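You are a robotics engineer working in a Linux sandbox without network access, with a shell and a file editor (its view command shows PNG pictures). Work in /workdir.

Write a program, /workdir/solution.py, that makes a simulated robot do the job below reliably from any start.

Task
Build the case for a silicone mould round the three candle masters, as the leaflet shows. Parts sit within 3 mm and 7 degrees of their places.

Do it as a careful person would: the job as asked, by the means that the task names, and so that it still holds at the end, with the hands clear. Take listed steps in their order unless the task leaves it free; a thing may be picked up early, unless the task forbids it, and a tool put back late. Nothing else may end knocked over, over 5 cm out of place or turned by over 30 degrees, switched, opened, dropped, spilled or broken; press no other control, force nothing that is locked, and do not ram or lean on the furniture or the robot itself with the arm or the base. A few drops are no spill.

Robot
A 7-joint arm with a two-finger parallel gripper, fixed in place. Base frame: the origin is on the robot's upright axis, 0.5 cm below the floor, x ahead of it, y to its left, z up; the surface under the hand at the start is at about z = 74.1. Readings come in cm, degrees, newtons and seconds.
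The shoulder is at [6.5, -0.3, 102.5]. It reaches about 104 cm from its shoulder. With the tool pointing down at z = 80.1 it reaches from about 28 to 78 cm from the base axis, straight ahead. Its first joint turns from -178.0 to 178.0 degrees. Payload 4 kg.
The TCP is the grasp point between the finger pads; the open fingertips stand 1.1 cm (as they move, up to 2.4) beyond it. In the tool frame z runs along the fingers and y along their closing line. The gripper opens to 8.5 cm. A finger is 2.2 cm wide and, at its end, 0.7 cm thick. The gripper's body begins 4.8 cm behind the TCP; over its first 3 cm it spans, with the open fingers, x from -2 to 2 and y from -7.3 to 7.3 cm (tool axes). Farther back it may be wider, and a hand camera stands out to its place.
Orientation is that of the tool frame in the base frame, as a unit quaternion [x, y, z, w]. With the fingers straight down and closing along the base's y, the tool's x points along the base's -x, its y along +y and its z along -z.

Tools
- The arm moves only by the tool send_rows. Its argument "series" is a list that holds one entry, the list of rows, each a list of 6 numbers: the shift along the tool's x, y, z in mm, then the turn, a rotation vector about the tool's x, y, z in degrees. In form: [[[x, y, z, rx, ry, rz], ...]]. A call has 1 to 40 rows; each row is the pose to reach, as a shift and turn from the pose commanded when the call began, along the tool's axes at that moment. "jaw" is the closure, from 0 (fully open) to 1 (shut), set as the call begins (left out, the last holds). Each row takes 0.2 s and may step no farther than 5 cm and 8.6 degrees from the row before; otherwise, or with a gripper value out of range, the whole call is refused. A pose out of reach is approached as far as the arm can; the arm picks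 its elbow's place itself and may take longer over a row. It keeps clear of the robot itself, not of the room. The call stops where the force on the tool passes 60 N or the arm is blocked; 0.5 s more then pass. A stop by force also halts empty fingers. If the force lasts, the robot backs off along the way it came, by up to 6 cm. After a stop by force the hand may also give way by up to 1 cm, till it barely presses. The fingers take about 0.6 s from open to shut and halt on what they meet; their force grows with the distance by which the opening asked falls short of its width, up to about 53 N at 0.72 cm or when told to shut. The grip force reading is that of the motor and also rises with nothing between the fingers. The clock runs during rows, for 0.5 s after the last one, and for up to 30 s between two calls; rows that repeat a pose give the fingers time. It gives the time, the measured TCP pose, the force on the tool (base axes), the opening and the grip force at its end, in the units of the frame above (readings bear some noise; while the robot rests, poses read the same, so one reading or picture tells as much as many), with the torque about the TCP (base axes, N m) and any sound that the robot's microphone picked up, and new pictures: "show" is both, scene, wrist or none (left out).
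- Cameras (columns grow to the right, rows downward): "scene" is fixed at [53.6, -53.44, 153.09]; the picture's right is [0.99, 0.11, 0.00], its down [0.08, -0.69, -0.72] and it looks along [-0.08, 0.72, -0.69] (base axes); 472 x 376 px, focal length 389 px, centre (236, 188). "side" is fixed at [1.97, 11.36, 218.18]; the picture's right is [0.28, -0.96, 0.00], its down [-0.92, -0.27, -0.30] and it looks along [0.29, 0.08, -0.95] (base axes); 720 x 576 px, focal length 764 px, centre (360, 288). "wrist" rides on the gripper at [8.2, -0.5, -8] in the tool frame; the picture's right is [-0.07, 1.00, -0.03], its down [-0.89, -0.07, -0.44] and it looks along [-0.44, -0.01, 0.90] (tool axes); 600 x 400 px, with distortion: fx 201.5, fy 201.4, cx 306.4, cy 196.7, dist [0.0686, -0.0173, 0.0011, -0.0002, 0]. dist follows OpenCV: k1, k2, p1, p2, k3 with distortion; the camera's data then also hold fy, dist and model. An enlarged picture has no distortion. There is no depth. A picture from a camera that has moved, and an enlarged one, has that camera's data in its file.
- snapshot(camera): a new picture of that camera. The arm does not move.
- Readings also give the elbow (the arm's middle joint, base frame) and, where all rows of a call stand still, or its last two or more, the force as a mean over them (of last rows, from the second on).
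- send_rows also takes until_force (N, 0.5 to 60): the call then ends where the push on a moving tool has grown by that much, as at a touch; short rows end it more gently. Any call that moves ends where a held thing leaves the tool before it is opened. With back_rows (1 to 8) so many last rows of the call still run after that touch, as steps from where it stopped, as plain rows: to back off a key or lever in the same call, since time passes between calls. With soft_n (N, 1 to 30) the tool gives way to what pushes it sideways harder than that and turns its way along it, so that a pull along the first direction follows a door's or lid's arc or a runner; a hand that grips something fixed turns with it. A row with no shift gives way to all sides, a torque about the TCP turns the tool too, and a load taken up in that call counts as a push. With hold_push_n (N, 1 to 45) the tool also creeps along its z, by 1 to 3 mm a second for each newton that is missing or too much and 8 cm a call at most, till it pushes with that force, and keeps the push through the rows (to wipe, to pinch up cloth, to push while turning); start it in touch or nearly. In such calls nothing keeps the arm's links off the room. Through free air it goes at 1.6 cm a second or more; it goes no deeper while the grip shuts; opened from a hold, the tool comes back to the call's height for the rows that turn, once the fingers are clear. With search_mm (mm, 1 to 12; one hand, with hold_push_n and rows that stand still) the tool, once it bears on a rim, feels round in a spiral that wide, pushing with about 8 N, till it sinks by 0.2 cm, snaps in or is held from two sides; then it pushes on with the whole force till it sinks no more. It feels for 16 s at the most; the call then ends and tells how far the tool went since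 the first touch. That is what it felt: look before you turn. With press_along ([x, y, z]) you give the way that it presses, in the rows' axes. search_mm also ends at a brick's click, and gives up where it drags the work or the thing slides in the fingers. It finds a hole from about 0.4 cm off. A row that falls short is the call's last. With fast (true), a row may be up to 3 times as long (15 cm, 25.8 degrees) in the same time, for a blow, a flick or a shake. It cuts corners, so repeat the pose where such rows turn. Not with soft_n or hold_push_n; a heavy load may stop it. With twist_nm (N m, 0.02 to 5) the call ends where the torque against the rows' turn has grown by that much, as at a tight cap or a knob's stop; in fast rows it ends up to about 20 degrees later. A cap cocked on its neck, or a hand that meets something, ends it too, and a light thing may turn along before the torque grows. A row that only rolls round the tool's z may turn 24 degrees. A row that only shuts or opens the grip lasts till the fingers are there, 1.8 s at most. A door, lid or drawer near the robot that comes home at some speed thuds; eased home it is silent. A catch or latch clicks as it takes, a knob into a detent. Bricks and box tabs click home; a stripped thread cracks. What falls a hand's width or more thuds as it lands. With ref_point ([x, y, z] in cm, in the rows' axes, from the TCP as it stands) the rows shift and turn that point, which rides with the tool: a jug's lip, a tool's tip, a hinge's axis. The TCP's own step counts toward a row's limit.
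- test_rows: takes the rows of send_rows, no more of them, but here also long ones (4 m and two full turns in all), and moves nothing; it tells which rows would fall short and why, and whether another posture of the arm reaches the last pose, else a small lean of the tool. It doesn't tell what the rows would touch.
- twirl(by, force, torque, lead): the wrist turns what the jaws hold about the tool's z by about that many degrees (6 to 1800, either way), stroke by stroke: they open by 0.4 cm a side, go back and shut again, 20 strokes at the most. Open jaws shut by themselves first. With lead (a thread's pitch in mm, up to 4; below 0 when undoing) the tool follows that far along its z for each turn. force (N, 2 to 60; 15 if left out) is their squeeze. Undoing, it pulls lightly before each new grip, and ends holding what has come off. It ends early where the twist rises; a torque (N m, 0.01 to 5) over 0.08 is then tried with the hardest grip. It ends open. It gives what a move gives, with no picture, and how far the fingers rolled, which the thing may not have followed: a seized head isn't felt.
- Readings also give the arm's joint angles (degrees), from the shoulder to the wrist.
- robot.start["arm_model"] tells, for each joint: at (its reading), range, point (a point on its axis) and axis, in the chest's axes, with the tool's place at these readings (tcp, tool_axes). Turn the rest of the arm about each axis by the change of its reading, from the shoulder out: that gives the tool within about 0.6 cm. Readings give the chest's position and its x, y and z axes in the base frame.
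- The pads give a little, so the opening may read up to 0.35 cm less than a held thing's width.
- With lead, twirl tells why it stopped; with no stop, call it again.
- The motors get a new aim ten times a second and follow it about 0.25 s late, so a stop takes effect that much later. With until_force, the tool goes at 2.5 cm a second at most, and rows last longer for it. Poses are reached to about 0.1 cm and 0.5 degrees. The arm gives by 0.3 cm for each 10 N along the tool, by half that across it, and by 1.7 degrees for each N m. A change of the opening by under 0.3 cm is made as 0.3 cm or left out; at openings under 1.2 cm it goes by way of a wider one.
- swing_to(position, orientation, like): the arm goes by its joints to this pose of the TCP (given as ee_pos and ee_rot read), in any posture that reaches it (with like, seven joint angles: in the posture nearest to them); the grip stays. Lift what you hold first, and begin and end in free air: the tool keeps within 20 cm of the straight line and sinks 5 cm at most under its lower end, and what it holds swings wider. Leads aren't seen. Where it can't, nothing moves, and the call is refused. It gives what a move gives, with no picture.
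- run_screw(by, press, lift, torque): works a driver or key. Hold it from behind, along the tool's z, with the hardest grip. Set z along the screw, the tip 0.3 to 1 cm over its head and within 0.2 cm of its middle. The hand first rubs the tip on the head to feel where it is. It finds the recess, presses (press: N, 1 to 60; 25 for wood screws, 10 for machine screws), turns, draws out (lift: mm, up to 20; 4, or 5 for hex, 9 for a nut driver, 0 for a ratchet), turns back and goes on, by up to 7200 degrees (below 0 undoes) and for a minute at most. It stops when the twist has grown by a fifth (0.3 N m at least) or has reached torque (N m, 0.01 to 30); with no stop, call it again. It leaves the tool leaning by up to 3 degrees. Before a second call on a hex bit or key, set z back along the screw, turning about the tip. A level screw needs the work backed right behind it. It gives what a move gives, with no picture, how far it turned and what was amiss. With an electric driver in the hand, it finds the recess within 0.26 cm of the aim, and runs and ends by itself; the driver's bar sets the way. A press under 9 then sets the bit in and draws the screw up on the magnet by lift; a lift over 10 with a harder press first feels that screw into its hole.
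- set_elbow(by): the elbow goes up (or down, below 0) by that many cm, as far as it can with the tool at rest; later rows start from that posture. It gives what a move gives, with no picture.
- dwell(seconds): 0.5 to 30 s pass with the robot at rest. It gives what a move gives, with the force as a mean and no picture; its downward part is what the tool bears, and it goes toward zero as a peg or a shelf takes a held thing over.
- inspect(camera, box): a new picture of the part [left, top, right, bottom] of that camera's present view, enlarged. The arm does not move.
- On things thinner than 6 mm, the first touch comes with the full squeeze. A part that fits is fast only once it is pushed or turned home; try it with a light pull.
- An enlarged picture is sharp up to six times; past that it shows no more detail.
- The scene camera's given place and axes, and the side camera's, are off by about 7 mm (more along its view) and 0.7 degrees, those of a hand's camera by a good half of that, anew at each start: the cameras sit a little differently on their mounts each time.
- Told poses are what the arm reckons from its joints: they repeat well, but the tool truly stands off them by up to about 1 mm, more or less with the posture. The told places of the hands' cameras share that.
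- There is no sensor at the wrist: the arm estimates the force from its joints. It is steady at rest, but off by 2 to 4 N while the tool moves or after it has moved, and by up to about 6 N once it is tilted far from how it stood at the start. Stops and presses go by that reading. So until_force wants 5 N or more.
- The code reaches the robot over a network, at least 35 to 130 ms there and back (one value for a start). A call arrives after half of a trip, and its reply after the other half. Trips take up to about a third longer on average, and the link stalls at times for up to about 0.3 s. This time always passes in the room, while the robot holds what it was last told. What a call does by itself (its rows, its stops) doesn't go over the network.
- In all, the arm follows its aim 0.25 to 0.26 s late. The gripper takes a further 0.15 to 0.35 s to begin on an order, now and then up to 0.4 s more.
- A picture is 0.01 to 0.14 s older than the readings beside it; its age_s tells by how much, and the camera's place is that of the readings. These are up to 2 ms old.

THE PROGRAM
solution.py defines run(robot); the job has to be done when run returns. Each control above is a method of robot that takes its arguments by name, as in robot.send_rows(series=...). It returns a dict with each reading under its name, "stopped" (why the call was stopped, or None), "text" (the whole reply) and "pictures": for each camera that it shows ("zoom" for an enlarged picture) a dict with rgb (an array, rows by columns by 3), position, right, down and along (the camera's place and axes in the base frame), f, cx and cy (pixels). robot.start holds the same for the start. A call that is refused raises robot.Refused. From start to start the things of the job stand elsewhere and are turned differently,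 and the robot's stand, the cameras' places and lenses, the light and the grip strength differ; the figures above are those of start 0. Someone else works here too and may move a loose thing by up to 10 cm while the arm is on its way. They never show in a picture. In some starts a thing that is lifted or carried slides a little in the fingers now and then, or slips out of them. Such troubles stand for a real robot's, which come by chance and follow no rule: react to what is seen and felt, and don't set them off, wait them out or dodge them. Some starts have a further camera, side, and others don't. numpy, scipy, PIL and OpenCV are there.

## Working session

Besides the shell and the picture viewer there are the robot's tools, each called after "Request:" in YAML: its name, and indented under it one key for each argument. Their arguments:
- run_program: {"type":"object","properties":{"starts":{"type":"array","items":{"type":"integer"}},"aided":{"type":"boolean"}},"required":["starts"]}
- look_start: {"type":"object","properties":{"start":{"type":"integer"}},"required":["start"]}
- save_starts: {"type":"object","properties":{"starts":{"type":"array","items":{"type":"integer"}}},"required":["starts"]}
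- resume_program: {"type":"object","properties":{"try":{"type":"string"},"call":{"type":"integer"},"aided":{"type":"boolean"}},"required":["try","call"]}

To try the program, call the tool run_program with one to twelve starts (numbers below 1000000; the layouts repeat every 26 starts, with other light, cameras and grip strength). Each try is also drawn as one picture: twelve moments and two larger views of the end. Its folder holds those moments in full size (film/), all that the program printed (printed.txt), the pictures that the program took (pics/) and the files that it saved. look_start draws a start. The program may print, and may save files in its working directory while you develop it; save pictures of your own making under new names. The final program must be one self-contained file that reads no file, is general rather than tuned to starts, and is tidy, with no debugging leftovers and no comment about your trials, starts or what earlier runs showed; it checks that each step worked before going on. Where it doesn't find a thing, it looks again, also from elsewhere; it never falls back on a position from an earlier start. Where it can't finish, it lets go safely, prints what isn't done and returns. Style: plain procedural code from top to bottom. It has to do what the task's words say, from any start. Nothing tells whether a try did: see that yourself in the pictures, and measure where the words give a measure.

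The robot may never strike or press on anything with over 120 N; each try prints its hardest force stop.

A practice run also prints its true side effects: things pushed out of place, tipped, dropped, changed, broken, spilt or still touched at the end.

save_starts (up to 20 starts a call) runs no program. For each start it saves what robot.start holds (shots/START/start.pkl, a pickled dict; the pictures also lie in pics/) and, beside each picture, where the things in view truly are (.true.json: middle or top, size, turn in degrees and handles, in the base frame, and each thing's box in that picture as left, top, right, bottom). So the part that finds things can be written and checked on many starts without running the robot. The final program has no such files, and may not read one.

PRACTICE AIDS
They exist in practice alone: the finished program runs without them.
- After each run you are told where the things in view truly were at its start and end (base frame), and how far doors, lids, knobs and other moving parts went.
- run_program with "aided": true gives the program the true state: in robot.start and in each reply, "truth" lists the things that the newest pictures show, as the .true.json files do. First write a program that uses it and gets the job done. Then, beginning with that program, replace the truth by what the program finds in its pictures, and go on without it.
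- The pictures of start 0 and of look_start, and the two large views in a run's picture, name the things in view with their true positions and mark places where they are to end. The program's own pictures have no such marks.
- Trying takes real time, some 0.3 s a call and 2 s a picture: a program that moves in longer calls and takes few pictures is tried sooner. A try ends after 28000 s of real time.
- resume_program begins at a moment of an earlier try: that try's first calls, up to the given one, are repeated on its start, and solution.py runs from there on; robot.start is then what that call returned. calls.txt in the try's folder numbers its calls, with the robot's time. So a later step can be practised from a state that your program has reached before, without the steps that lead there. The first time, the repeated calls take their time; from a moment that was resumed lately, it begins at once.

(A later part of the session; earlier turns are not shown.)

```bash
cd /workdir && cat src/75_handle.py src/90_run.py
```

```text
# ---------------------------------------------------------------- handling

def holding(w):
    return bool(w.held is not None and w.gap > 0.4 * w.grip.width and w.reply["gripper_force"] > 10)


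def rise(w):
    """Draws the hand up till it, and what it holds, is clear of the things under it, and then away from the wall."""
    cloud = obstacles(w)
    top = cloud[norm(cloud[:, :2] - w.aim[:2, 3], axis=1) < 8, 2].max(initial=0)
    lowest = moved(w.aim, (0, 0, fingertip(0)))[2]
    if w.held is not None:
        lowest = min(lowest, skin(w, w.held)[:, 2].min())
    by = max(clear_level(w), top + 2) - lowest
    if by > 0.3:
        glide(w, [within_reach(w, raised(w.aim, step), STRETCH) for step in (min(by, 3.5), by)], speed=8)
    if not np.allclose(off_wall(w, w.aim), w.aim):
        glide(w, [off_wall(w, w.aim)], speed=8)


def let_go(w, gap):
    """Opens the fingers so far, draws the hand up and opens it fully."""
    w.held = None
    set_gap(w, gap)
    rise(w)
    set_gap(w, FULL_GAP)


def still_there(w, thing):
    """Whether the hand camera shows the thing where the fingers are about to meet it."""
    return shown_in(w, thing, [take_picture(w, corners_of(w, thing))])


def pick_up(w, plan):
    """Takes the part and lifts it. False if it is not well in the hand then."""
    part, grip = plan.part, plan.grip
    if not travel(w, plan.pick.way[2]) or not confirm(w, part, look_at(w, part)) or in_place(part):
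        return False
    pick = best_pick(w, part, grip, surroundings(w, part, part.pose))
    if np.isinf(pick.cost):
        return False
    down, lifted, high = pick.way
    if norm(turn_of(inv(w.aim) @ high)) > 10 and not travel(w, high):
        return False
    set_gap(w, pick.gap)
    if glide(w, [high, lifted, down], until_force=12) and still_there(w, part):
        set_gap(w, 0)
        w.held, w.grip = part, grip
        clear = within_reach(w, raised(lifted, 0.6 * (high - lifted)[2, 3]), STRETCH)
        if abs(w.gap - grip.width) < 0.3 + 0.2 * grip.width and holding(w):
            if glide(w, [lifted, clear, high], speed=8) and holding(w) and measure_grip(w):
                rise(w)
                return holding(w)
            if holding(w):
                glide(w, [clear, lifted, down], until_force=7)
    LOG('GRASP FAILED', w.reply["stopped"], w.gap, w.tool[2, 3] - down[2, 3])
    let_go(w, pick.gap)
    return False


def measure_grip(w, error=np.eye(4)):
    """Measures how the held part sits in the fingers, where it may have slid. False if it is not made out.

    The error is how far off the hand sees the things on the table.
    """
    part, best = w.held, None
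    pictures = look_at(w, part)
    for picture in pictures[1:]:
        picture.told = error @ picture.told
    across = np.abs(w.grip.pose[1, :3]).round()
    square = abs(w.gap + 0.05 - w.grip.width) < 0.12
    loose = np.r_[0.6 - 0.54 * across, 1 + 4 * np.maximum(across, not square)]
    trials = [(0, 0, (0.06,) * 3 + (0.5,) * 3, (8, 5, 4))]
    trials += [(sag, pivot, loose, (32, 22, 15, 10, 7, 5, 4)) for sag, pivot in product((0, 0.6, 1.4, 2.4), (0, 10, -10))]
    pads = w.tool @ frame((0, 0, fingertip(w.gap) - 0.8))
    for sag, pivot, spread, reaches in trials:
        guess = raised(pads @ frame(turn=(0, pivot, 0)) @ inv(pads) @ w.tool @ w.grip.pose, -sag)
        result = fit_pose(w, part.kind, guess, pictures, all_but(w, part), spread, reaches)
        result.merit = result.on_edge.sum() / (result.in_view.sum() + 10)
        if best is None or result.merit > best.merit + 0.04:
            best = result
        if best.merit > 0.8 and spread is loose:
            break
    d = inv(w.tool @ w.grip.pose) @ best.pose; LOG('hold', 'SLID' if norm(d[:3, 3]) > .25 else '', d[:3, 3], turn_of(d), best.on_edge, best.in_view)
    if best.merit > 0.45:
        w.grip.pose, part.pose = inv(w.tool) @ best.pose, best.pose
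    return best.merit > 0.45


def measure_base(w, base):
    """How far off the hand sees the thing that is to take the held part; None if that has been moved."""
    if base is None:
        return np.eye(4)
    seen = fit_pose(w, base.kind, base.pose, [take_picture(w, corners_of(w, base), 1.0)], all_but(w, base),
                    (0.1, 0.1, 0.04, 0.02, 0.02, 0.2), (6, 4, 3))
    LOG('base', seen.values[[0, 1, 2, 5]], seen.on_edge, seen.in_view)
    if seen.share > 0.6:
        return seen.pose @ inv(base.pose)
    return np.eye(4) if confirm(w, base, look_at(w, base)) else None


def line_up(w, rest, turn):
    """Brings the held part right over its rest. Gives the part's pose in the rest, or None."""
    goal = pose_of(rest) @ turn
    for _ in range(5):
        hover = raised(goal, rest.depth + HOVER) @ inv(w.grip.pose)
        arrived = glide(w, [hover], until_force=10)
        if not arrived and holding(w):
            glide(w, [raised(w.aim, 1.0)])
        error = measure_base(w, rest.base) if holding(w) else None
        if error is None or not measure_grip(w, error):
            return None
        goal = error @ pose_of(rest) @ turn
        correction = inv(hover) @ raised(goal, rest.depth + HOVER) @ inv(w.grip.pose)
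        if arrived and norm(correction[:3, 3]) < 0.25 and norm(turn_of(correction)) < 2:
            return goal
        if np.isinf(best_put(w, w.held, w.grip, rest, surroundings(w, w.held, goal)).cost):
            return None
    return None


def put_down(w, rest):
    """Sets the held part into a rest and lets go. False if it is not seen there afterwards."""
    part = w.held
    put = best_put(w, part, w.grip, rest, surroundings(w, part, pose_of(rest)))
    if np.isinf(put.cost):
        return False
    if not travel(w, put.way[2]) or not holding(w):
        w.failed_holds += [put.way[0]] * (3 if holding(w) else 0)
        return False
    for attempt, nudge in enumerate(((0, 0), (0, 0.12), (0, -0.12), (0.12, 0), (-0.12, 0))):
        goal = line_up(w, rest, put.turn)
        if goal is None:
            return False
        aim = goal @ frame((*nudge, 0)) @ inv(w.grip.pose)
        glide(w, [raised(aim, rest.depth + HOVER / 2)], speed=3, until_force=7)
        glide(w, [raised(aim, -0.6)], speed=2, until_force=7)
        LOG('down', (w.reply["stopped"] or '')[:30], (inv(goal) @ part.pose)[:3, 3], w.reply["force"], w.gap)
        if holding(w) and 0.2 < part.pose[2, 3] - goal[2, 3] < rest.depth - 0.35:
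            glide(w, [raised(aim, -0.6)], speed=2, until_force=15)
            LOG('PUSH', (inv(goal) @ part.pose)[:3, 3])
        if not holding(w):
            return False
        if part.pose[2, 3] - goal[2, 3] < (HOVER if rest.base is None else 0.35 + 0.05 * attempt):
            part.pose = pose_of(rest) @ put.turn
            let_go(w, put.gap)
            return confirm(w, part, look_at(w, part))
    return False


def slide_along(w, plan):
    """Sets the fingertips on a lying part and slides it. False if it is not seen where it should be then."""
    part, (high, near, *path) = plan.part, plan.way
    if not travel(w, high) or not confirm(w, part, look_at(w, part)):
        return False
    set_gap(w, plan.gap)
    if (glide(w, [high, near, path[0]], until_force=12) and still_there(w, part)
            and not glide(w, [raised(path[0], -2)], speed=1, until_force=6)):
        sunk = w.tool[2, 3] - path[0][2, 3] - 0.3
        glide(w, [raised(path[0], sunk)])
        LOG('press', sunk, w.reply["force"])
        glide(w, [raised(pose, sunk) for pose in path[1:]], speed=4, until_force=20)
        LOG('pressed', w.reply["stopped"], w.reply["force"])
        part.pose = plan.goal
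    let_go(w, plan.gap)
    return confirm(w, part, look_at(w, part))


def pull_plate(w):
    """Takes the plate by its middle peg, or by the master on it, and draws it to where its seats are in reach."""
    way = plan_pull(w)
    if way is None or not travel(w, way[0]):
        return
    set_gap(w, PULL_GAP)
    if glide(w, way[:3], until_force=12) and still_there(w, w.plate):
        set_gap(w, 0)
        if w.gap > 0.5:
            glide(w, way[3:], until_force=25)
            LOG('PULL', w.gap, (way[3] - way[2])[:3, 3], w.reply["stopped"], w.reply["force"])
            set_pose(w, w.plate, frame((*(w.tool - way[2])[:2, 3], 0)) @ w.plate.pose)
    let_go(w, PULL_GAP)
    review(w, w.plate.pose[:3, 3])


def carry_out(w, plan):
    """Makes one planned move of a part. False if anything went amiss."""
    if plan.rest is None:
        return slide_along(w, plan)
    if plan.part is not w.held and not pick_up(w, plan):
        w.failed_holds.append(plan.pick.way[0])
        return False
    return put_down(w, plan.rest)


def set_aside(w):
    """Lowers the held part on to a free spot, however it is held, and lets go."""
    spot = free_spot(w, w.held)
    travel(w, hand_pose(np.r_[spot[:2], clear_level(w) + 12], bearing(w, spot)))
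    if holding(w):
        glide(w, [raised(w.aim, spot[2] - w.aim[2, 3])], until_force=7)
    let_go(w, w.grip.width + 1)


# ---------------------------------------------------------------- the job

def plan_room(w, parts, seat):
    """Moves that take a loose neighbour away from these parts and their seat."""
    wanted = np.vstack([skin(w, part) for part in parts] + [pose_of(seat)[:3, 3]])
    plans = []
    for other in things_of(w, *COUNTS):
        if other.kind != seat.kind and not (other.lost or in_place(other)) and distance_to(w, other, wanted).min() < 9:
            rests = [rest for rest in table_rests(w, other) + slot_rests(w, other)
                     if distance_to(w, SimpleNamespace(kind=other.kind, pose=pose_of(rest)), wanted).min() > 10]
            plans.append(plan_move(w, other, rests))
    return plans


def next_move(w, seat, regrasp):
    """The best move towards filling this seat, or None.

    A part that was begun with comes first. Where no part can be taken, a loose neighbour is moved away.
    """
    parts = [part for part in things_of(w, seat.kind) if not in_place(part)]
    parts = [part for part in parts if part is w.held] or [part for part in parts if part.begun] or parts
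    parts = [part for part in parts if not part.lost] or [part for part in parts if seek(w, part)]
    plans = [] if regrasp else [plan_move(w, part, [seat]) for part in parts]
    if all(plan.cost > 25 for plan in plans):
        plans += [plan_detour(w, part, seat) for part in parts]
    if parts and w.held is None and all(np.isinf(plan.cost) for plan in plans):
        plans = plan_room(w, parts, seat)
    plans = [plan for plan in plans if np.isfinite(plan.cost)]
    return min(plans, key=lambda plan: plan.cost + norm(plan.part.pose[:3, 3] - w.shoulder) / 20, default=None)


def fill(w, seat):
    """Brings a part into this seat, looking round and trying again after each setback. False if it gave up."""
    stuck = 0
    for _ in range(16):
        if not seek(w, w.plate):
            return False
        if w.held is None and not seats_in_reach(w):
            pull_plate(w)
        plan = next_move(w, seat, regrasp=stuck > 1) if stuck < 4 else None
        LOG('==', seat.kind, w.reply['time_s'], plan and SAY(plan, seat))
        if plan is None and w.held is None:
            return False
        part = plan.part if plan else w.held
        part.begun = True
        went_well = plan and carry_out(w, plan)
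        if plan and holding(w):
            rise(w)
            base = plan.rest.base
            if base is not None and base.lost:
                review(w, base.pose[:3, 3])
            else:
                stuck += 1
            continue
        if holding(w):
            set_aside(w)
        elif w.held is not None:
            LOG('LOST', w.reply["stopped"], w.gap)
            let_go(w, w.grip.width + 1)
        stuck = 0
        if not went_well or (plan.rest is seat and not in_place(part)):
            part.lost = True
            review(w, part.pose[:3, 3])
        if in_place(part):
            return True
    return False


def build(w):
    """Fills the seats in their order, then looks the case over and mends what is amiss."""
    for _ in range(2 * len(w.seats)):
        if not open_seats(w):
            review(w, w.plate.pose[:3, 3])
        if not open_seats(w) or not fill(w, open_seats(w)[0]):
            return


def withdraw(w):
    """Sets down whatever is still held, and takes the hand back to where it began."""
    if w.held is not None:
        set_aside(w)
    travel(w, w.home)


def make_world(robot):
    """All that the program knows of the robot and the table."""
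    start = robot.start
    w = SimpleNamespace(robot=robot, shapes=make_shapes(), things=[], held=None, grip=None, scale=np.eye(4),
                        mount_error={"wrist": np.eye(4), "scene": np.eye(4)}, calibrated=[],
                        wall=np.array([0, 0, 0, 100.0]), failed_holds=[])
    note(w, start)
    w.aim = w.home = w.tool
    w.mount = inv(w.tool) @ told_pose(start["pictures"]["wrist"])
    first, second = start["arm_model"]["point"][:2]
    w.shoulder = start["chest position"] + np.r_[first[:2], second[2]] @ np.array(start["chest axes"])
    return w


def run(robot):
    w = make_world(robot)
    if not find_plate(w):
        print("Nothing is built: the plate was not found.")
    elif not survey(w):
        missing = [NAMES[kind] for kind, count in COUNTS.items() if len(things_of(w, kind)) < count]
        print("Nothing is built. Not found:", ", ".join(missing) or "the leaflet")
    elif (order := read_leaflet(w)) is None:
        print("Nothing is built: the leaflet could not be read.")
    else:
        w.table_bounds = ConvexHull(obstacles(w)[:, :2]).equations
        calibrate_scene_camera(w)
        w.seats = make_seats(w, order)
        w.easy_grips = {kind: [grip for grip in grips(w, kind) if grip.cost < 6] for kind in COUNTS}
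        LOG(order, w.calibrated, np.diag(w.scale), dump(w, 'w0.pkl'))
        build(w)
        undone = [NAMES[seat.kind] for seat in open_seats(w)]
        print("Not in place: " + ", ".join(undone) if undone else "The case is built.")
    withdraw(w)
```

```bash
cd /workdir && cat src/70_plan.py
```

```text
# ---------------------------------------------------------------- where parts can rest

def make_rest(kind, base, offset, depth=0.0, cost=0.0):
    """A place for a part: its pose on a base thing (or on the table), and how deep it is set in there."""
    return SimpleNamespace(kind=kind, base=base, offset=offset, depth=depth, cost=cost)


def pose_of(rest):
    return rest.offset if rest.base is None else rest.base.pose @ rest.offset


def make_seats(w, order):
    """The places of the parts on the plate, in the order of the leaflet's steps."""
    pins = SOCKET_FLOOR + POST_TOP
    rows = [(kind, (k - 1) * PEG_PITCH, 0, 0, PLATE_TOP, PEG_TOP) for k, kind in enumerate(order)]
    rows += [("post", x, y, 0, SOCKET_FLOOR, PLATE_TOP) for y, x in product((POST_Y, -POST_Y), (POST_X, -POST_X))]
    rows += [("long", 0, y, 0, PLATE_TOP, pins) for y in (POST_Y, -POST_Y)]
    rows += [("short", x, 0, 90, PLATE_TOP, pins) for x in (-POST_X, POST_X)]
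    rows += [("tie", x, 0, 90, SOCKET_FLOOR + POST_SHOULDER, pins) for x in (-POST_X, POST_X)]
    return [make_rest(kind, w.plate, upright(moved(w.scale, (x, y, z)), yaw), (top - z) * w.scale[2, 2])
            for kind, x, y, yaw, z, top in rows]


def turns_of(w, kind):
    """The turns that leave a part looking the same."""
    if kind in MASTERS + ("post",):
        return [upright((0, 0, 0), yaw) for yaw in (0, 90, 180, 270)]
    over = frame(2 * centre_of(w, kind), (180, 0, 0))
    return [upright((0, 0, 0), yaw) @ flip for flip, yaw in product((np.eye(4), over), (0, 180))]


def in_place(part):
    return part.seat is not None and not part.lost


def open_seats(w):
    return [seat for seat in w.seats if not any(in_place(part) and part.seat is seat for part in w.things)]


def free_spot(w, part):
    """A place on the table, well within reach, that is far from all other things."""
    grid = table_grid(w.plate.pose[:3, 3], 0, w.plate.pose[2, 3], cell=1.0).reshape(-1, 3)
    room = KDTree(obstacles(w, part)[:, :2]).query(grid[:, :2])[0]
    away = grid[:, :2] - w.shoulder[:2]
    merit = (room.clip(0, 16) - 3 * (beyond(w.table_bounds, grid) + 3).clip(0)
             - 0.4 * (np.abs(norm(away, axis=1) - 52) - 6).clip(0) - 0.03 * np.abs(heading(away.T) - w.ahead))
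    return grid[merit.argmax()]


def table_rests(w, part):
    """The ways to set a part down on a free spot; the more easily it would topple, the more they cost."""
    spot, rests = free_spot(w, part), []
    stances = [(0, 0, 0), (0, 90, 0)] + {"post": []}.get(part.kind, [(0, 22, 0) if part.kind in MASTERS else (90, 0, 0)])
    for stance, yaw in product(stances, (0, 45, 90, 135, 180, 270)):
        turn = frame(turn=stance) @ frame(-centre_of(w, part.kind))
        size = np.ptp(moved(turn @ w.scale, w.shapes[part.kind].box), axis=0)
        if yaw < 180 or (stance[1] and part.kind in MASTERS + ("post",)):
            pose = upright(spot + (0, 0, size[2] / 2), bearing(w, spot) + yaw) @ turn
            rests.append(make_rest(part.kind, None, pose, cost=size[2] / size[:2].min() + stance[1] % 90 / 3))
    return [rest for rest in rests if rest.cost < 10]


def slot_rests(w, part):
    """The ways to stand a panel in the empty slots of the blocks, on its foot or on its end."""
    rests = []
    for block, side in product(things_of(w, "block") if part.kind in PANELS else [], (-1, 1)):
        slot = frame(moved(w.scale, (0, side * SLOT_Y, SLOT_FLOOR)))
        on_end = frame((0, 0, size_of(w, part.kind)[0] / 2), (0, 90, 0)) @ frame(-centre_of(w, part.kind))
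        if not block.lost and not overlaps(w, "short", block.pose @ slot, all_but(w, part)):
            stances = [on_end] + [np.eye(4)] * (part.kind == "short" or side < 0)
            depth = (BLOCK_TOP - SLOT_FLOOR) * w.scale[2, 2]
            rests += [make_rest(part.kind, block, slot @ stance, depth, 2.0 + 2 * (stance is on_end))
                      for stance in stances]
    return rests


# ---------------------------------------------------------------- choosing grasps

def size_of(w, kind):
    return np.ptp(moved(w.scale, w.shapes[kind].box), axis=0)


def grip_sites(w, kind, tilt):
    """Where a part can be held with the hand at this tilt.

    A site is its cost, the part's width there, the part's stance, a point in that stance, and how far
    beyond the point the fingertips reach.
    """
    length, width, top = size_of(w, kind)
    sine = np.sin(np.radians(tilt))
    low = 0.25 + 0.9 * abs(sine)
    standing, on_side = np.eye(4), frame((0, top / 2, width / 2), (90, 0, 0))
    if kind == "post":
        return [(cost, width, standing, (0, 0, top - 3.2), bite) for cost, bite in ((0, 1.6), (4, 0))]
    if abs(tilt) > 90:
        return [(6, width, standing, (sine, 0, 1.3), 0)]
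    if kind in MASTERS:
        x, half, z = moved(w.scale, HEADS[kind])
        return [(0, width, standing, (sine, 0, low), 0)] + [
            (8, 2 * half, upright((0, 0, 0), yaw), (x + sine, 0, z + low), 0)
            for yaw in ((0, 30, -30) if kind == "fluted" else (0,))]
    sites = []
    for share in (0, -0.12, 0.12, -0.25, 0.25, -0.36, 0.36):
        cost, x = 10 * abs(share), share * length
        if kind == "tie":
            sites += [(cost, width, standing, (x + sine, 0, low), 0), (cost, top, on_side, (x + sine, 0, low), 0)]
        else:
            sites += [(cost, width, standing, (x, 0, top - 1), 1.0), (cost + 4, width, standing, (x, 0, top - 1), 0.2),
                      (cost + 4, top, on_side, (x, 0, 1.1 * abs(sine)), 0)]
    return sites


def grips(w, kind):
    """The ways to hold a part, best first: cost, width, and the part's pose in the tool frame."""
    options = []
    tilts = (-90, -72, -60, -52, -45, -37, -30, -15, -7, 0, 5, 10, 17, 25, 33, 40, 47, 55, 62, 75, 90)
    for tilt in tilts + (-125, 145) * (kind in MASTERS):
        for cost, width, stance, point, bite in grip_sites(w, kind, tilt):
            pose = inv(hand_pose(point, 0, tilt) @ frame((0, 0, bite - fingertip(width)))) @ stance
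            body = np.delete(hand_boxes(width), [0, 1, 2, 4, 5, 6], axis=0)
            if box_clearance(body, moved(pose @ w.scale, w.shapes[kind].skin)) > 0.3:
                options.append(SimpleNamespace(cost=cost + abs(tilt) / (12 if tilt > 0 else 8), width=width, pose=pose))
    return sorted(options, key=lambda grip: grip.cost)


def clear_level(w):
    """A height over the finished case and all loose parts."""
    return w.plate.pose[2, 3] + (SOCKET_FLOOR + POST_TOP) * w.scale[2, 2] + 2.5


def way_cost(w, way, gap, cloud):
    """What speaks against the open hand taking this way; infinite if it cannot."""
    postures = []
    for pose in way:
        postures.append(posture(w, pose))
        if postures[-1] is None:
            return np.inf
    boxes = hand_boxes(gap)
    heights = plane_clearance(boxes, min(way, key=lambda pose: pose[2, 3]), np.array([0, 0, 1, -w.plate.pose[2, 3]]))
    if heights.min() < -0.1 or heights[8:].min() < 0.8:
        return np.inf
    clearance = 3.0
    for (first, last), share in product(zip(way, way[1:]), (0, 0.3, 0.6)):
        clearance = min(clearance, clearance_of(w, boxes, first + share * (last - first), cloud))
        if clearance < 0.15:
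            return np.inf
    turn, _, _, bend, _, _, roll = postures[1]
    tried = sum(np.exp(-norm(way[0] - pose) / 2 - norm(turn_of(inv(pose) @ way[0])) / 25) for pose in w.failed_holds)
    return 1.0 / clearance + tried ** 2 + abs(roll) / 400 + max(0, 25 - bend) / 10 + max(0, turn - 90) / 5


def best_hold(w, kind, pose, grip, straight, cloud, askew=((0, 0),)):
    """The best way for the hand to hold a part at this pose by this grip, leaning or turned as askew allows.

    The way leads straight out by so much, then on till the part and the fingers are clear.
    """
    best = SimpleNamespace(cost=np.inf)
    pads = frame((0, 0, fingertip(grip.width) - 0.8))
    own = moved(pose @ w.scale, w.shapes[kind].skin)
    tips_touch = kind in PANELS and grip.width > 1
    cloud = np.vstack([own, cloud - (0, 0, 0.3 * tips_touch)])
    for turn in turns_of(w, kind):
        square = pose @ turn @ inv(grip.pose)
        out = straight * ((0, 0, 1) - square[2, 1] * square[:3, 1])
        rise = max(clear_level(w) - own[:, 2].min(), own[:, 2].max() + 4 - square[2, 3], straight)
        for (lean, skew), play in product(askew if square[2, 2] < -0.3 else (), (2.0, 0.9)):
            penalty = abs(lean) / max(grip.width, 1) + abs(skew) / 3
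            if penalty + 2 / play < best.cost:
                tool = raised(square @ pads @ frame(turn=(lean, 0, 0) + skew * square[2, :3]) @ inv(pads),
                              grip.width * abs(lean) / 90)
                way = [tool, frame(out) @ tool, within_reach(w, frame((*out[:2], rise)) @ tool)]
                gap = min(grip.width + play + abs(skew) / 10, FULL_GAP)
                cost = penalty + way_cost(w, way, gap, cloud)
                if cost < best.cost:
                    best = SimpleNamespace(cost=cost, way=way, gap=gap, turn=turn)
    return best


def surroundings(w, part, pose):
    cloud = obstacles(w, part)
    return cloud[norm(cloud - pose[:3, 3], axis=1) < 42]


def best_pick(w, part, grip, cloud):
    """The best way to take a part. A standing panel or a lying bar leans or turns to suit the closing fingers."""
    straight, askew = 1.0, [(0, 0)]
    if grip.width < 1:
        straight, askew = 2.2, [(lean, 0) for lean in (0, 2, -2, 4, -4, 6, -6, 9, -9)]
    elif grip.width < 3 and np.ptp(skin(w, part)[:, 2]) < 3:
        askew = [(0, skew) for skew in (0, 25, -25, 38, -38, 50, -50)] + [(lean, 0) for lean in (10, -10, 18, -18)]
    return best_hold(w, part.kind, part.pose, grip, straight, cloud, askew)


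def best_put(w, part, grip, rest, cloud):
    return best_hold(w, part.kind, pose_of(rest), grip, rest.depth + HOVER, cloud)


def plan_move(w, part, rests):
    """The best grip for taking the part to one of the rests, with the holds at both ends."""
    best = SimpleNamespace(cost=np.inf)
    around, *clouds = [surroundings(w, part, pose) for pose in [part.pose] + [pose_of(rest) for rest in rests]]
    for grip in [w.grip] if part is w.held else grips(w, part.kind):
        if grip.cost + min([rest.cost for rest in rests], default=np.inf) + 2.5 >= best.cost:
            break
        pick = SimpleNamespace(cost=0) if part is w.held else best_pick(w, part, grip, around)
        for rest, cloud in zip(rests, clouds):
            cost = grip.cost + pick.cost + rest.cost
            if cost + 1 < best.cost:
                put = best_put(w, part, grip, rest, cloud)
                if cost + put.cost < best.cost:
                    best = SimpleNamespace(cost=cost + put.cost, part=part, grip=grip, pick=pick, put=put, rest=rest)
    return best


def lengthwise(w, part):
    """The heading of a lying part's longest side."""
    return heading(max(part.pose[:2, :3].T * size_of(w, part.kind)[:, None], key=norm))


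def laid_flat(w, part):
    """The pose of a part once it no longer leans on anything."""
    up = max(np.vstack([part.pose[:3, :3].T, -part.pose[:3, :3].T]), key=lambda axis: axis[2])
    centre = moved(part.pose, centre_of(w, part.kind))
    pose = frame(centre, np.degrees(np.cross(up, (0, 0, 1)))) @ frame(-centre) @ part.pose
    return raised(pose, w.plate.pose[2, 3] - moved(pose @ w.scale, w.shapes[part.kind].skin)[:, 2].min())


def plan_press(w, part, shifts, cloud):
    """The best way to set the fingertips on a lying part and to take it through these shifts."""
    best = SimpleNamespace(cost=np.inf)
    own, along = skin(w, part), lengthwise(w, part)
    length, width = np.ptp(own @ direction(along)), np.ptp(own @ direction(along + 90))
    for share, yaw, tilt in product((0, -0.22, 0.22), range(0, 360, 30), (0, 20, 35, 50, -20, -35)):
        spot = moved(part.pose, centre_of(w, part.kind)) + share * length * direction(along)
        spot[2] = own[norm((own - spot)[:, :2], axis=1) < 1.5, 2].max() + 0.5 + 1.1 * abs(np.sin(np.radians(tilt)))
        field = np.maximum((width - 3.5, length * (1 - 2 * abs(share)) - 3.5), 0.01)
        gap = min(7, *field / (np.abs(direction(yaw)[:2]) + 1e-6))
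        cost = abs(tilt) / 20 + 10 * abs(share) + (7 - gap) / 2
        if cost < best.cost:
            path = [shift @ hand_pose(spot, along + yaw, tilt) @ frame((0, 0, -fingertip(gap))) for shift in shifts]
            way = [within_reach(w, raised(path[0], clear_level(w) - spot[2])), raised(path[0], 3), *path]
            cost += way_cost(w, way + [raised(path[-1], 3)], gap, cloud)
            if cost < best.cost and clearance_of(w, hand_boxes(gap), path[0], own) > 0.2:
                best = SimpleNamespace(cost=cost, part=part, rest=None, way=way, gap=gap,
                                       goal=shifts[-1] @ laid_flat(w, part))
    return best


def slide_paths(w, part):
    """The ways to slide a lying part into the open without touching anything new, shortest first: effort and shifts."""
    own, centre = skin(w, part)[::3], moved(part.pose, centre_of(w, part.kind))
    near = [thing for thing in all_but(w, part) if distance_to(w, thing, own).min() < 27]
    axes = upright(centre, lengthwise(w, part))

    def room(shift):
        points = moved(shift, own)
        return np.array([distance_to(w, thing, points).min() for thing in near]
                        + [(points @ w.wall[:3]).min() + w.wall[3], w.brink @ shift @ axes[:, 3] - 2])

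    needed = np.minimum(room(np.eye(4)) - 0.25, 0.7)
    moves = product(range(-24, 25, 3), range(-12, 13, 3), range(-60, 61, 20))
    even = np.linspace(0, 1, 9)
    early, late = (2 * even).clip(0, 1), (2 * even - 1).clip(0, 1)
    for effort, x, y, yaw in sorted((np.hypot(x, y) / 2 + abs(yaw) / 10, x, y, yaw) for x, y, yaw in moves):
        for along, across in ((even, even), (even, late), (early, late)):
            shifts = [axes @ upright((k * x, n * y, 0), n * yaw) @ inv(axes) for k, n in zip(along, across)]
            if room(shifts[-1]).min() > 2.2 and all((room(shift) > needed).all() for shift in shifts[1:]):
                yield effort, shifts
                break


def plan_slide(w, part, options, to_beat):
    """The best way to slide a lying part to where it can be taken by one of these grips, unless to_beat is better."""
    best, cloud = to_beat, surroundings(w, part, part.pose)
    for effort, shifts in slide_paths(w, part):
        if effort + options[0].cost + 11 > best.cost:
            break
        later = SimpleNamespace(kind=part.kind, pose=shifts[-1] @ laid_flat(w, part))
        cost = effort + 7 + min(grip.cost + best_pick(w, later, grip, cloud).cost for grip in options)
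        if cost < best.cost:
            plan = plan_press(w, part, shifts, cloud)
            plan.cost += cost
            best = min(best, plan, key=lambda p: p.cost)
    return best


def plan_detour(w, part, seat):
    """The first move of the best way to the seat on which the part is slid aside, or set down and taken anew."""
    stops = table_rests(w, part) + slot_rests(w, part)
    options = grips(w, part.kind)
    clouds = [surroundings(w, part, pose_of(rest)) for rest in [seat] + stops]
    holds = np.array([[best_put(w, part, grip, rest, cloud).cost for grip in options]
                      for rest, cloud in zip([seat] + stops, clouds)])
    to_go = np.r_[0, np.full(len(stops), np.inf)]
    for _ in range(4):
        by_grip = (holds + to_go[:, None]).min(0) + [grip.cost for grip in options]
        to_go[1:] = (holds[1:] + by_grip).min(1) + [stop.cost + 8 for stop in stops]
    for stop, cost in zip(stops, to_go[1:]):
        stop.cost = cost
    plan = plan_move(w, part, stops)
    for grip, cost in zip(options, by_grip):
        grip.cost = cost
    level = [grip for grip in options if np.isfinite(grip.cost)
             and any(abs((part.pose @ turn @ inv(grip.pose))[2, 1]) < 0.65 for turn in turns_of(w, part.kind))]
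    if level and part is not w.held and np.ptp(skin(w, part)[:, 2]) < 5.5:
        return plan_slide(w, part, sorted(level, key=lambda grip: grip.cost)[:20], plan)
    return plan


def seats_in_reach(w, shift=(0, 0, 0)):
    """Whether the hand could well set a part into each open seat, were the plate shifted so."""
    cloud = obstacles(w, w.plate, *things_of(w, *COUNTS))
    return all(any(best_hold(w, seat.kind, frame(shift) @ pose_of(seat), grip, seat.depth + HOVER, cloud).cost < 8
                   for grip in w.easy_grips[seat.kind]) for seat in open_seats(w))


def plan_pull(w):
    """The hand's way for drawing the plate by its middle to the nearest free place with all seats in reach, or None."""
    own, middle = skin(w, w.plate)[::3], moved(solid_pose(w, w.plate), (0, 0, PLATE_TOP))
    others = landmarks(w, w.plate)
    cloud = obstacles(w, w.plate, *[part for part in riders(w, w.plate) if within(w, part, middle, 0.5)])

    def room(shift):
        points = own + shift
        return np.array([distance_to(w, thing, points).min() for thing in others]
                        + [(points @ w.brink[:3]).min() + w.brink[3]])

    needed = np.minimum(room(0) - 0.1, 0.7)
    for distance, aside in product((3, 4.5, 6, 8, 10, 12), sorted(range(-180, 180, 10), key=abs)):
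        shift = -distance * direction(bearing(w, middle) + aside)
        if (all((room(share * shift) > needed).all() for share in (0.25, 0.5, 0.75, 1))
                and seats_in_reach(w, shift * (1 - 1 / distance)) and seats_in_reach(w, shift)):
            ways = []
            for yaw in (0, 180):
                down = hand_pose(middle + (0, 0, fingertip(0) + 0.2), heading(w.plate.pose[:3, 0]) + yaw)
                ways.append([within_reach(w, raised(down, 12)), raised(down, 4), down, frame(shift) @ down])
            way = min(ways, key=lambda way: way_cost(w, way, PULL_GAP, cloud))
            if np.isfinite(way_cost(w, way, PULL_GAP, cloud)):
                return way
    return None
```

```bash
cd /workdir && cat src/40_pictures.py src/45_colour.py src/50_fit.py src/55_plate.py
```

```text
# ---------------------------------------------------------------- pictures

def told_pose(shot):
    """A camera's pose as the robot tells it."""
    axes = np.column_stack([shot["right"], shot["down"], shot["along"]])
    return frame(shot["position"], Rotation.from_matrix(axes).as_rotvec(degrees=True))


def eye(w, picture):
    """A picture's camera pose, with the measured error of its mount taken out."""
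    return picture.told @ w.mount_error[picture.camera]


def pixels(picture, points):
    """Pixels of points given in the camera's frame."""
    return points[..., :2] / np.maximum(points[..., 2:], 0.1) * picture.f + picture.centre


def sample(image, spots, outside=0.0):
    """Values of an image at an array of pixels."""
    flat = np.clip(spots.reshape(-1, 2), -5, 5000).astype(np.float32)
    grid = np.resize(flat, (len(flat) // 1000 + 1, 1000, 2)) if len(flat) else np.zeros((1, 1, 2), np.float32)
    values = cv2.remap(image, grid, None, cv2.INTER_LINEAR, borderValue=(outside,) * 4)
    return values.reshape(-1, *image.shape[2:])[:len(flat)].reshape(spots.shape[:-1] + image.shape[2:])


def behind_box(low, high, origin, points):
    """Which points a box hides from the origin."""
    rays = points - origin + 1e-9
    a, b = (low - origin) / rays, (high - origin) / rays
    enter, leave = np.minimum(a, b).max(-1), np.maximum(a, b).min(-1)
    return (enter < leave) & (leave > 0) & (enter < 1 - 0.15 / norm(rays, axis=-1))


def behind_hand(picture, points):
    """Which points, given in the camera's frame, the hand hides."""
    origin, points = picture.in_tool[:3, 3], moved(picture.in_tool, points)
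    return np.any([behind_box(low, high, origin, points) for low, high in picture.hand], 0)


def make_picture(w, camera, shot):
    """A picture with its camera, and with the mask of what the hand leaves free."""
    picture = SimpleNamespace(camera=camera, told=told_pose(shot), f=shot["f"], maps={},
                              centre=np.array([shot["cx"], shot["cy"]]) - 0.5,
                              rgb=cv2.GaussianBlur(shot["rgb"].astype(np.float32), (0, 0), 0.8))
    if camera == "wrist":
        w.tool = picture.told @ inv(w.mount)
    margin = 0.1 if camera in w.calibrated else 0.7
    picture.tool, picture.in_tool = w.tool, inv(w.tool) @ eye(w, picture)
    picture.hand = hand_boxes(w.gap)[:9 if camera == "wrist" else None] + [[-margin], [margin]]
    height, width = picture.rgb.shape[:2]
    spots = np.stack(np.meshgrid(np.linspace(1.5, width - 2.5, width // 4),
                                 np.linspace(1.5, height - 2.5, height // 4)), -1)
    hidden = behind_hand(picture, 300 * np.dstack([(spots - picture.centre) / picture.f, np.ones(spots.shape[:2])]))
    picture.inside = np.pad(np.ones((height - 8, width - 8), np.float32), 4)
    picture.free = picture.inside * (cv2.resize(hidden.astype(np.float32), (width, height)) < 0.2)
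    return picture


def take_picture(w, points=None, margin=1.5, camera="wrist"):
    """An enlarged picture of these points, or of the hand camera's wide view."""
    lens = w.robot.start["pictures"][camera]
    size = np.array(lens["rgb"].shape[1::-1], float)
    low, high = np.array([0.13, 0.0]) * size, np.array([0.87, 0.74]) * size
    if points is not None:
        pose = (w.tool @ w.mount if camera == "wrist" else told_pose(lens)) @ w.mount_error[camera]
        seen = moved(inv(pose), points)
        depth = np.maximum(seen[:, 2:], 2.0)
        low, high = [((seen[:, :2] + side) / depth * lens["f"] + (lens["cx"], lens["cy"])).clip(0, size)
                     for side in (-margin, margin)]
        low, high = low.min(0), high.max(0)
        half = size / 2 * np.clip(((high - low) / size).max(), 1 / 6, 1)
        middle = np.clip((low + high) / 2, half, size - half)
        low, high = middle - half, middle + half
    reply = w.robot.inspect(camera=camera, box=np.r_[low, high].round().astype(int).tolist())
    return make_picture(w, camera, reply["pictures"]["zoom"])


def view_pose(w, target, yaw, height, tilt=0.0, lean=0.0, aside=0.0):
    """A tool pose whose camera, so high over the target, has it in clear view of the fingers."""
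    slant = np.degrees(np.arctan2(-w.mount[0, 2], w.mount[2, 2])) / 2 - 3 - tilt
    camera = (target + (0, 0, height) + height * np.tan(np.radians(slant)) * direction(yaw)
              + aside * direction(yaw + 90))
    pose = hand_pose((0, 0, 0), yaw, tilt, lean)
    return within_reach(w, frame(camera - (pose @ w.mount)[:3, 3]) @ pose)


# ---------------------------------------------------------------- colours

def tint(rgb):
    """Two coordinates of a colour that do not depend on its brightness."""
    logs = np.log(np.asarray(rgb, np.float32) + 4)
    return np.stack([logs[..., 0] - logs[..., 1], logs[..., 2] - logs[..., 1]], -1)


def ramp(value, zero, one):
    return np.clip((value - zero) / (one - zero), 0, 1).astype(np.float32)


def guess_colours(w, picture):
    """First guess of neutral grey and of the table's colour, from one wide picture."""
    colours = picture.rgb[::3, ::3][picture.free[::3, ::3] > 0]
    colours = colours[colours.max(1) > 0.45 * np.percentile(colours.max(1), 90)]
    tints = tint(colours)
    w.grey = np.median(colours[colours.min(1) >= np.percentile(colours.min(1), 80)], 0)
    strength = norm(tints - tint(w.grey), axis=1)
    w.table_colour = np.median(colours[strength >= np.percentile(strength, 60)], 0)


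def colours_at(w, pictures, points):
    """The colours that these points have in the pictures that show them."""
    spots = [pixels(picture, moved(inv(eye(w, picture)), points)) for picture in pictures]
    return np.vstack([sample(p.rgb, s)[sample(p.free, s) > 0.9] for p, s in zip(pictures, spots)])


def measure_colours(w, pictures):
    """Takes neutral grey from the plate, and the table's colour from beside it."""
    along = np.linspace(-8, 8, 17)
    w.grey, w.table_colour = [np.median(colours_at(w, pictures, moved(solid_pose(w, w.plate), points)), 0)
                              for points in (cuboid(along, (-3, 3), [PLATE_TOP]), cuboid(along, (-9, 9), [0]))]
    for picture in pictures:
        picture.maps.clear()


def likeness(w, picture, kind):
    """For each pixel, from 0 to 1, how well its colour suits this kind of thing."""
    if picture.maps:
        return picture.maps[kind]
    tints, table = tint(picture.rgb) - tint(w.grey), tint(w.table_colour) - tint(w.grey)
    hue, purity, value = cv2.split(cv2.cvtColor(np.float32(picture.rgb / w.grey), cv2.COLOR_RGB2HSV))
    brightness = picture.rgb.max(2) / w.table_colour.max()
    warmth = tints @ table / norm(table) / min(norm(table), 0.4)
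    lit = ramp(value, 0.25, 0.4)
    foreign = ramp(norm(tints - table, axis=2), 0.06, 0.14) * lit
    grey = ramp(norm(tints, axis=2) / min(norm(table), 0.4), 0.6, 0.3) * ramp(value, 0.3, 0.45)

    def hued(middle, width):
        return ramp(np.abs((hue - middle + 180) % 360 - 180), width + 5, width)

    panel = (0.45 * ramp(warmth, 0.7, 0.3) + 0.55 * ramp(tints[..., 0], -0.02, -0.1)) * ramp(purity, 0.45, 0.35) * lit
    picture.maps = {
        "table": ramp(norm(tints - table, axis=2) / norm(table), 0.6, 0.35),
        "plate": grey,
        "leaflet": grey,
        "bubble": hued(-9, 21) * ramp(purity, 0.18, 0.28) * foreign,
        "fluted": hued(208, 24) * ramp(purity, 0.25, 0.38) * lit,
        "stepped": hued(47, 13) * ramp(purity, 0.45, 0.57) * foreign,
        "tie": hued(20, 14) * ramp(purity, 0.52, 0.64) * foreign,
        "post": ramp(brightness, 0.75, 0.45) * ramp(warmth, 1.0, 0.6),
        "long": panel,
        "short": panel,
        "block": hued(30, 18) * ramp(purity, 0.2, 0.3) * np.maximum(foreign, ramp(brightness, 1.0, 1.3)),
    }
    return picture.maps[kind]


# ---------------------------------------------------------------- fitting models to edges

def rays_hit(shape, origin, rays):
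    """Which rays from the origin meet the shape."""
    slope = rays @ shape.faces[:, :3].T + 1e-12
    reach = -(shape.faces[:, :3] @ origin + shape.faces[:, 3]) / slope
    enter = np.maximum.reduceat(np.where(slope < 0, reach, -np.inf), shape.first_face, axis=1)
    leave = np.minimum.reduceat(np.where(slope > 0, reach, np.inf), shape.first_face, axis=1)
    return (enter < leave).any(1)


def unhidden(w, picture, points, others):
    """Which points, given in the base frame, are in the picture and behind neither the hand nor the others."""
    ahead = moved(inv(eye(w, picture)), points)
    seen = (sample(picture.inside, pixels(picture, ahead)) > 0.9) & ~behind_hand(picture, ahead)
    for thing in others:
        if thing.kind != "leaflet":
            back = inv(picture.tool @ w.grip.pose @ w.scale if thing is w.held else solid_pose(w, thing))
            shape = w.shapes[thing.kind]
            seen &= ~behind_box(shape.low, shape.high, moved(back, eye(w, picture)[:3, 3]), moved(back, points))
    return seen


def outline(shape, picture, to_camera):
    """Model points on the shape's outline, their pixels, and the outward normals there."""
    back = inv(to_camera)
    sight = back[:3, 3] - shape.points
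    rim = np.flatnonzero(((sight * shape.left).sum(1) > 0) != ((sight * shape.right).sum(1) > 0))
    points = shape.points[rim]
    seen = moved(to_camera, points)
    spots = pixels(picture, seen)
    along = pixels(picture, moved(to_camera, points + 0.1 * shape.steps[rim])) - spots
    outward = pixels(picture, moved(to_camera, points + 0.01 * (shape.left + shape.right)[rim])) - spots
    normals = along[:, ::-1] * (1, -1) / (norm(along, axis=1, keepdims=True) + 1e-12)
    normals *= np.sign((normals * outward).sum(1, keepdims=True))
    beside = np.c_[(spots + 2 * normals - picture.centre) / picture.f, np.ones(len(spots))]
    keep = (seen[:, 2] > 1) & ~rays_hit(shape, back[:3, 3], beside @ back[:3, :3].T)
    return points[keep], spots[keep], normals[keep]


def find_edges(w, picture, kind, spots, normals, reach):
    """For each outline pixel, the offset along its normal to the likeliest edge; NaN if there is none."""
    offsets = np.arange(-reach - 1, reach + 1.1, 0.5)
    lines = spots[:, None] + offsets[:, None] * normals[:, None]
    along = (normals[:, ::-1] * (1, -1))[:, None]
    profile = sum(sample(picture.rgb, lines + k * along) for k in (-1.5, 0, 1.5)) / 3
    strength = norm(np.diff(np.sqrt(profile), axis=1)[:, 1:] + np.diff(np.sqrt(profile), axis=1)[:, :-1], axis=2)
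    before, here, after = strength[:, :-2], strength[:, 1:-1], strength[:, 2:]
    lines, offsets = lines[:, 2:-2], offsets[2:-2]
    suits = likeness(w, picture, kind)
    contrast = sample(suits, lines - 2.5 * normals[:, None]) - sample(suits, lines + 2.5 * normals[:, None])
    peaks = (here >= before) & (here >= after) & (here > 0.13) & (sample(picture.inside, lines) > 0.9)
    merit = peaks * np.sqrt(here) * (0.5 + contrast.clip(-0.3)) * np.exp(-0.5 * (offsets / reach) ** 2)
    pick = np.arange(len(spots)), merit.argmax(1)
    curve = np.minimum(before[pick] - 2 * here[pick] + after[pick], -1e-6)
    found = offsets[pick[1]] + 0.25 * np.clip((before[pick] - after[pick]) / curve, -1, 1)
    return np.where(merit[pick] > 0, found, np.nan)


def fit(w, sights, place, spread, reaches=(8, 5, 3, 3)):
    """Fits parameters, which start at zero with the given spread, to the edges in pictures.

    A sight is a kind, a picture and the things that may be in the way. place(parameters) gives,
    for each sight, the matrix from the model to the camera. The result holds the parameters,
    their remaining spread and, for each sight, how many outline points are in view and how many
    of them lie on an edge.
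    """
    spread = np.asarray(spread, float)
    values = np.zeros(len(spread))
    for reach in reaches:
        matches, in_view = [], []
        for (kind, picture, others), to_camera in zip(sights, place(values)):
            points, spots, normals = outline(w.shapes[kind], picture, to_camera)
            keep = unhidden(w, picture, moved(eye(w, picture) @ to_camera, points), others)
            points, spots, normals = points[keep], spots[keep], normals[keep]
            offsets = find_edges(w, picture, kind, spots, normals, reach)
            keep = np.isfinite(offsets)
            matches.append((picture, points[keep], (spots + offsets[:, None] * normals)[keep], normals[keep]))
            in_view.append(len(points))

        def misses(trial):
            return [((pixels(picture, moved(to_camera, points)) - edges) * normals).sum(1)
                    for (picture, points, edges, normals), to_camera in zip(matches, place(trial))]

        miss = np.concatenate(misses(values))
        slopes = np.column_stack([(np.concatenate(misses(values + step)) - miss) * 1000
                                  for step in np.diag(spread / 1000)])
        change = np.zeros(len(spread))
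        for width in np.geomspace(reach / 2, max(0.5, reach / 8), 8):
            weights = 0.25 / (1 + ((miss + slopes @ change) / width) ** 2) ** 2
            normal = slopes.T @ (weights[:, None] * slopes) + np.eye(len(spread))
            change = -np.linalg.solve(normal, slopes.T @ (weights * miss) + values / spread)
        values = values + change * spread
    on_edge = np.array([(np.abs(miss) < min(1.0 + 0.0012 * match[0].f, 2.0)).sum()
                        for miss, match in zip(misses(values), matches)])
    return SimpleNamespace(values=values, spread=np.sqrt(np.diag(inv(normal))) * spread, in_view=np.array(in_view),
                           on_edge=on_edge, share=on_edge.sum() / max(sum(in_view), 20))


def fit_pose(w, kind, pose, pictures, others, spread, reaches=(8, 5, 3, 3)):
    """Refines a pose by a shift and a turn along its own axes. The result also holds the pose."""
    scale = np.eye(4) if kind == "leaflet" else w.scale
    views = [inv(eye(w, picture)) @ pose for picture in pictures]
    result = fit(w, [(kind, picture, others) for picture in pictures],
                 lambda v: [view @ frame(v[:3], v[3:]) @ scale for view in views], spread, reaches)
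    result.pose = pose @ frame(result.values[:3], result.values[3:])
    return result


# ---------------------------------------------------------------- the plate and the cameras

def table_grid(middle, yaw, z, half=60.0, cell=0.5):
    ticks = np.arange(-half, half + cell / 2, cell)
    x, y = np.meshgrid(ticks, ticks)
    return moved(upright((middle[0], middle[1], z), yaw), np.dstack([x, y, 0 * x]))


def spot_plate(w, picture, middle, half):
    """The grey rectangle of the plate's shape near the middle, at its height: merit, place, yaw and scale."""
    grey, table = [likeness(w, picture, kind) for kind in ("plate", "table")]
    maps = np.dstack([2 * grey - 1, 0.5 + 0.5 * table - 1.5 * grey]) * picture.free[..., None]
    best = (-1.0, None, None, None)
    for yaw in range(0, 180, 3):
        grid = table_grid(middle, yaw, middle[2], half + 22)
        flat = sample(maps, pixels(picture, moved(inv(eye(w, picture)), grid)))
        near = norm(grid - middle, axis=2) < half
        for size in np.geomspace(0.68, 1.45, 20):
            inner = 2 * np.round(np.array([25, 13.5]) * size - 0.5).astype(int) + 1
            outer = inner + 6
            inside, total = [cv2.boxFilter(flat, -1, tuple(k.tolist()), normalize=False) for k in (inner, outer)]
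            merit = near * (inside[..., 0] / inner.prod() + (total - inside)[..., 1] / (outer.prod() - inner.prod())) / 2
            if merit.max() > best[0]:
                best = (merit.max(), grid.reshape(-1, 3)[merit.argmax()], yaw, size)
    return best


def overlook(w, side, z, yaw=-90):
    """A tool pose for a wide view of the table, so many degrees aside of its middle."""
    place = (w.shoulder + 54 * direction(w.ahead + side)) * (1, 1, 0) + (0, 0, z)
    return within_reach(w, hand_pose(place, w.ahead + side + yaw, lean=-yaw / 8))


def find_plate(w):
    """Finds the plate in two views, which give its height and scale. False if it is not seen."""
    scene = w.robot.start["pictures"]["scene"]
    level = w.home[2, 3] - 28
    w.ahead = bearing(w, scene["position"] + scene["along"] * (level - scene["position"][2]) / scene["along"][2])
    for side in (-14, -6, 2, -28, 16, -42, 30):
        if not travel(w, overlook(w, side, level + 34)):
            continue
        picture = take_picture(w)
        guess_colours(w, picture)
        merit, middle, _, _ = spot_plate(w, picture, np.r_[w.tool[:2, 3], level], 35)
        rays = []
        for _ in range(2):
            view = drawn_in(w, w.aim, 14) if rays else view_pose(w, middle, bearing(w, middle) - 90, 42, 0, 6, 6)
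            if merit > 0.5 and travel(w, view):
                picture = take_picture(w)
                merit, middle, yaw, size = spot_plate(w, picture, middle, 8)
                rays.append((eye(w, picture)[:3, 3], middle))
        if len(rays) < 2 or merit < 0.6:
            continue
        (eye_a, middle_a), (eye_b, middle_b) = rays
        depth = np.linalg.lstsq(np.c_[middle_a - eye_a, eye_b - middle_b], eye_b - eye_a, rcond=None)[0][1]
        if 0.7 < size * depth < 1.4:
            w.scale = np.diag([size * depth, size * depth, 1.0, 1.0])
            w.things.clear()
            w.plate = add_thing(w, "plate", upright(eye_b + depth * (middle_b - eye_b) - (0, 0, PLATE_TOP), yaw))
            if calibrate_hand_camera(w):
                return True
    return False


def corners_of(w, thing):
    return moved(solid_pose(w, thing), w.shapes[thing.kind].box)


def fit_plate_and_mount(w, pictures, height_spread, reaches):
    """Refines the plate's pose and scale together with the error of the hand camera's mount."""
    def unpack(v):
        return (w.plate.pose @ upright(v[:3], v[3]), w.scale + np.diag([v[4], v[4], 0, 0]),
                w.mount_error["wrist"] @ frame(v[5:8], v[8:]))

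    def place(v):
        pose, scale, error = unpack(v)
        return [inv(picture.told @ error) @ pose @ scale for picture in pictures]

    result = fit(w, [("plate", picture, []) for picture in pictures], place,
                 (2, 2, height_spread, 5, 0.1, 0.5, 0.5, 0.7, 0.5, 0.5, 0.5), reaches)
    if result.share > 0.55:
        w.plate.pose, w.scale, w.mount_error["wrist"] = unpack(result.values)
    return result.share > 0.55


def touch_plate(w):
    """Takes the plate's height from a light touch between its pegs. False if it is not seen and felt there."""
    spot = min(moved(solid_pose(w, w.plate), cuboid((-3, 3), [0], [PLATE_TOP])), key=lambda p: norm(p - w.shoulder))
    contact = hand_pose(spot + (0, 0, fingertip(0)), bearing(w, spot) + 90)
    if not travel(w, within_reach(w, raised(contact, 12))):
        return False
    glide(w, [raised(contact, 1.6)], jaw=1.0, rest=2, until_force=12)
    felt = still_there(w, w.plate) and not glide(w, [raised(contact, -0.9)], speed=0.6, until_force=6)
    error = w.tool[2, 3] - contact[2, 3]
    LOG('touch', felt, error)
    glide(w, [within_reach(w, raised(contact, 14))])
    set_gap(w, FULL_GAP)
    w.plate.pose = raised(w.plate.pose, error)
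    return felt and abs(error) < 0.6


def calibrate_hand_camera(w):
    """Measures the plate and the error of the hand camera's mount, from views all round and a touch."""
    middle = moved(w.plate.pose, (0, 0, PLATE_TOP))
    pictures = []
    for yaw, tilt, lean, aside, height in ((-145, -8, 0, 0, 30), (-90, 0, 22, 0, 30), (-80, 0, 0, -13, 34),
                                           (0, 18, 0, 0, 30), (80, 0, 0, 13, 34), (90, 0, -22, 0, 30),
                                           (145, -8, 0, 0, 30)):
        if travel(w, view_pose(w, middle, bearing(w, middle) + yaw, height, tilt, lean, aside)):
            pictures.append(take_picture(w, corners_of(w, w.plate), 3.0))
    if len(pictures) < 4 or not fit_plate_and_mount(w, pictures, 3.0, (40, 30, 20, 12, 8, 5, 3)):
        return False
    measure_colours(w, pictures)
    w.calibrated = ["wrist"]
    return touch_plate(w) and fit_plate_and_mount(w, pictures, 0.002, (12, 8, 5, 3, 3))
```

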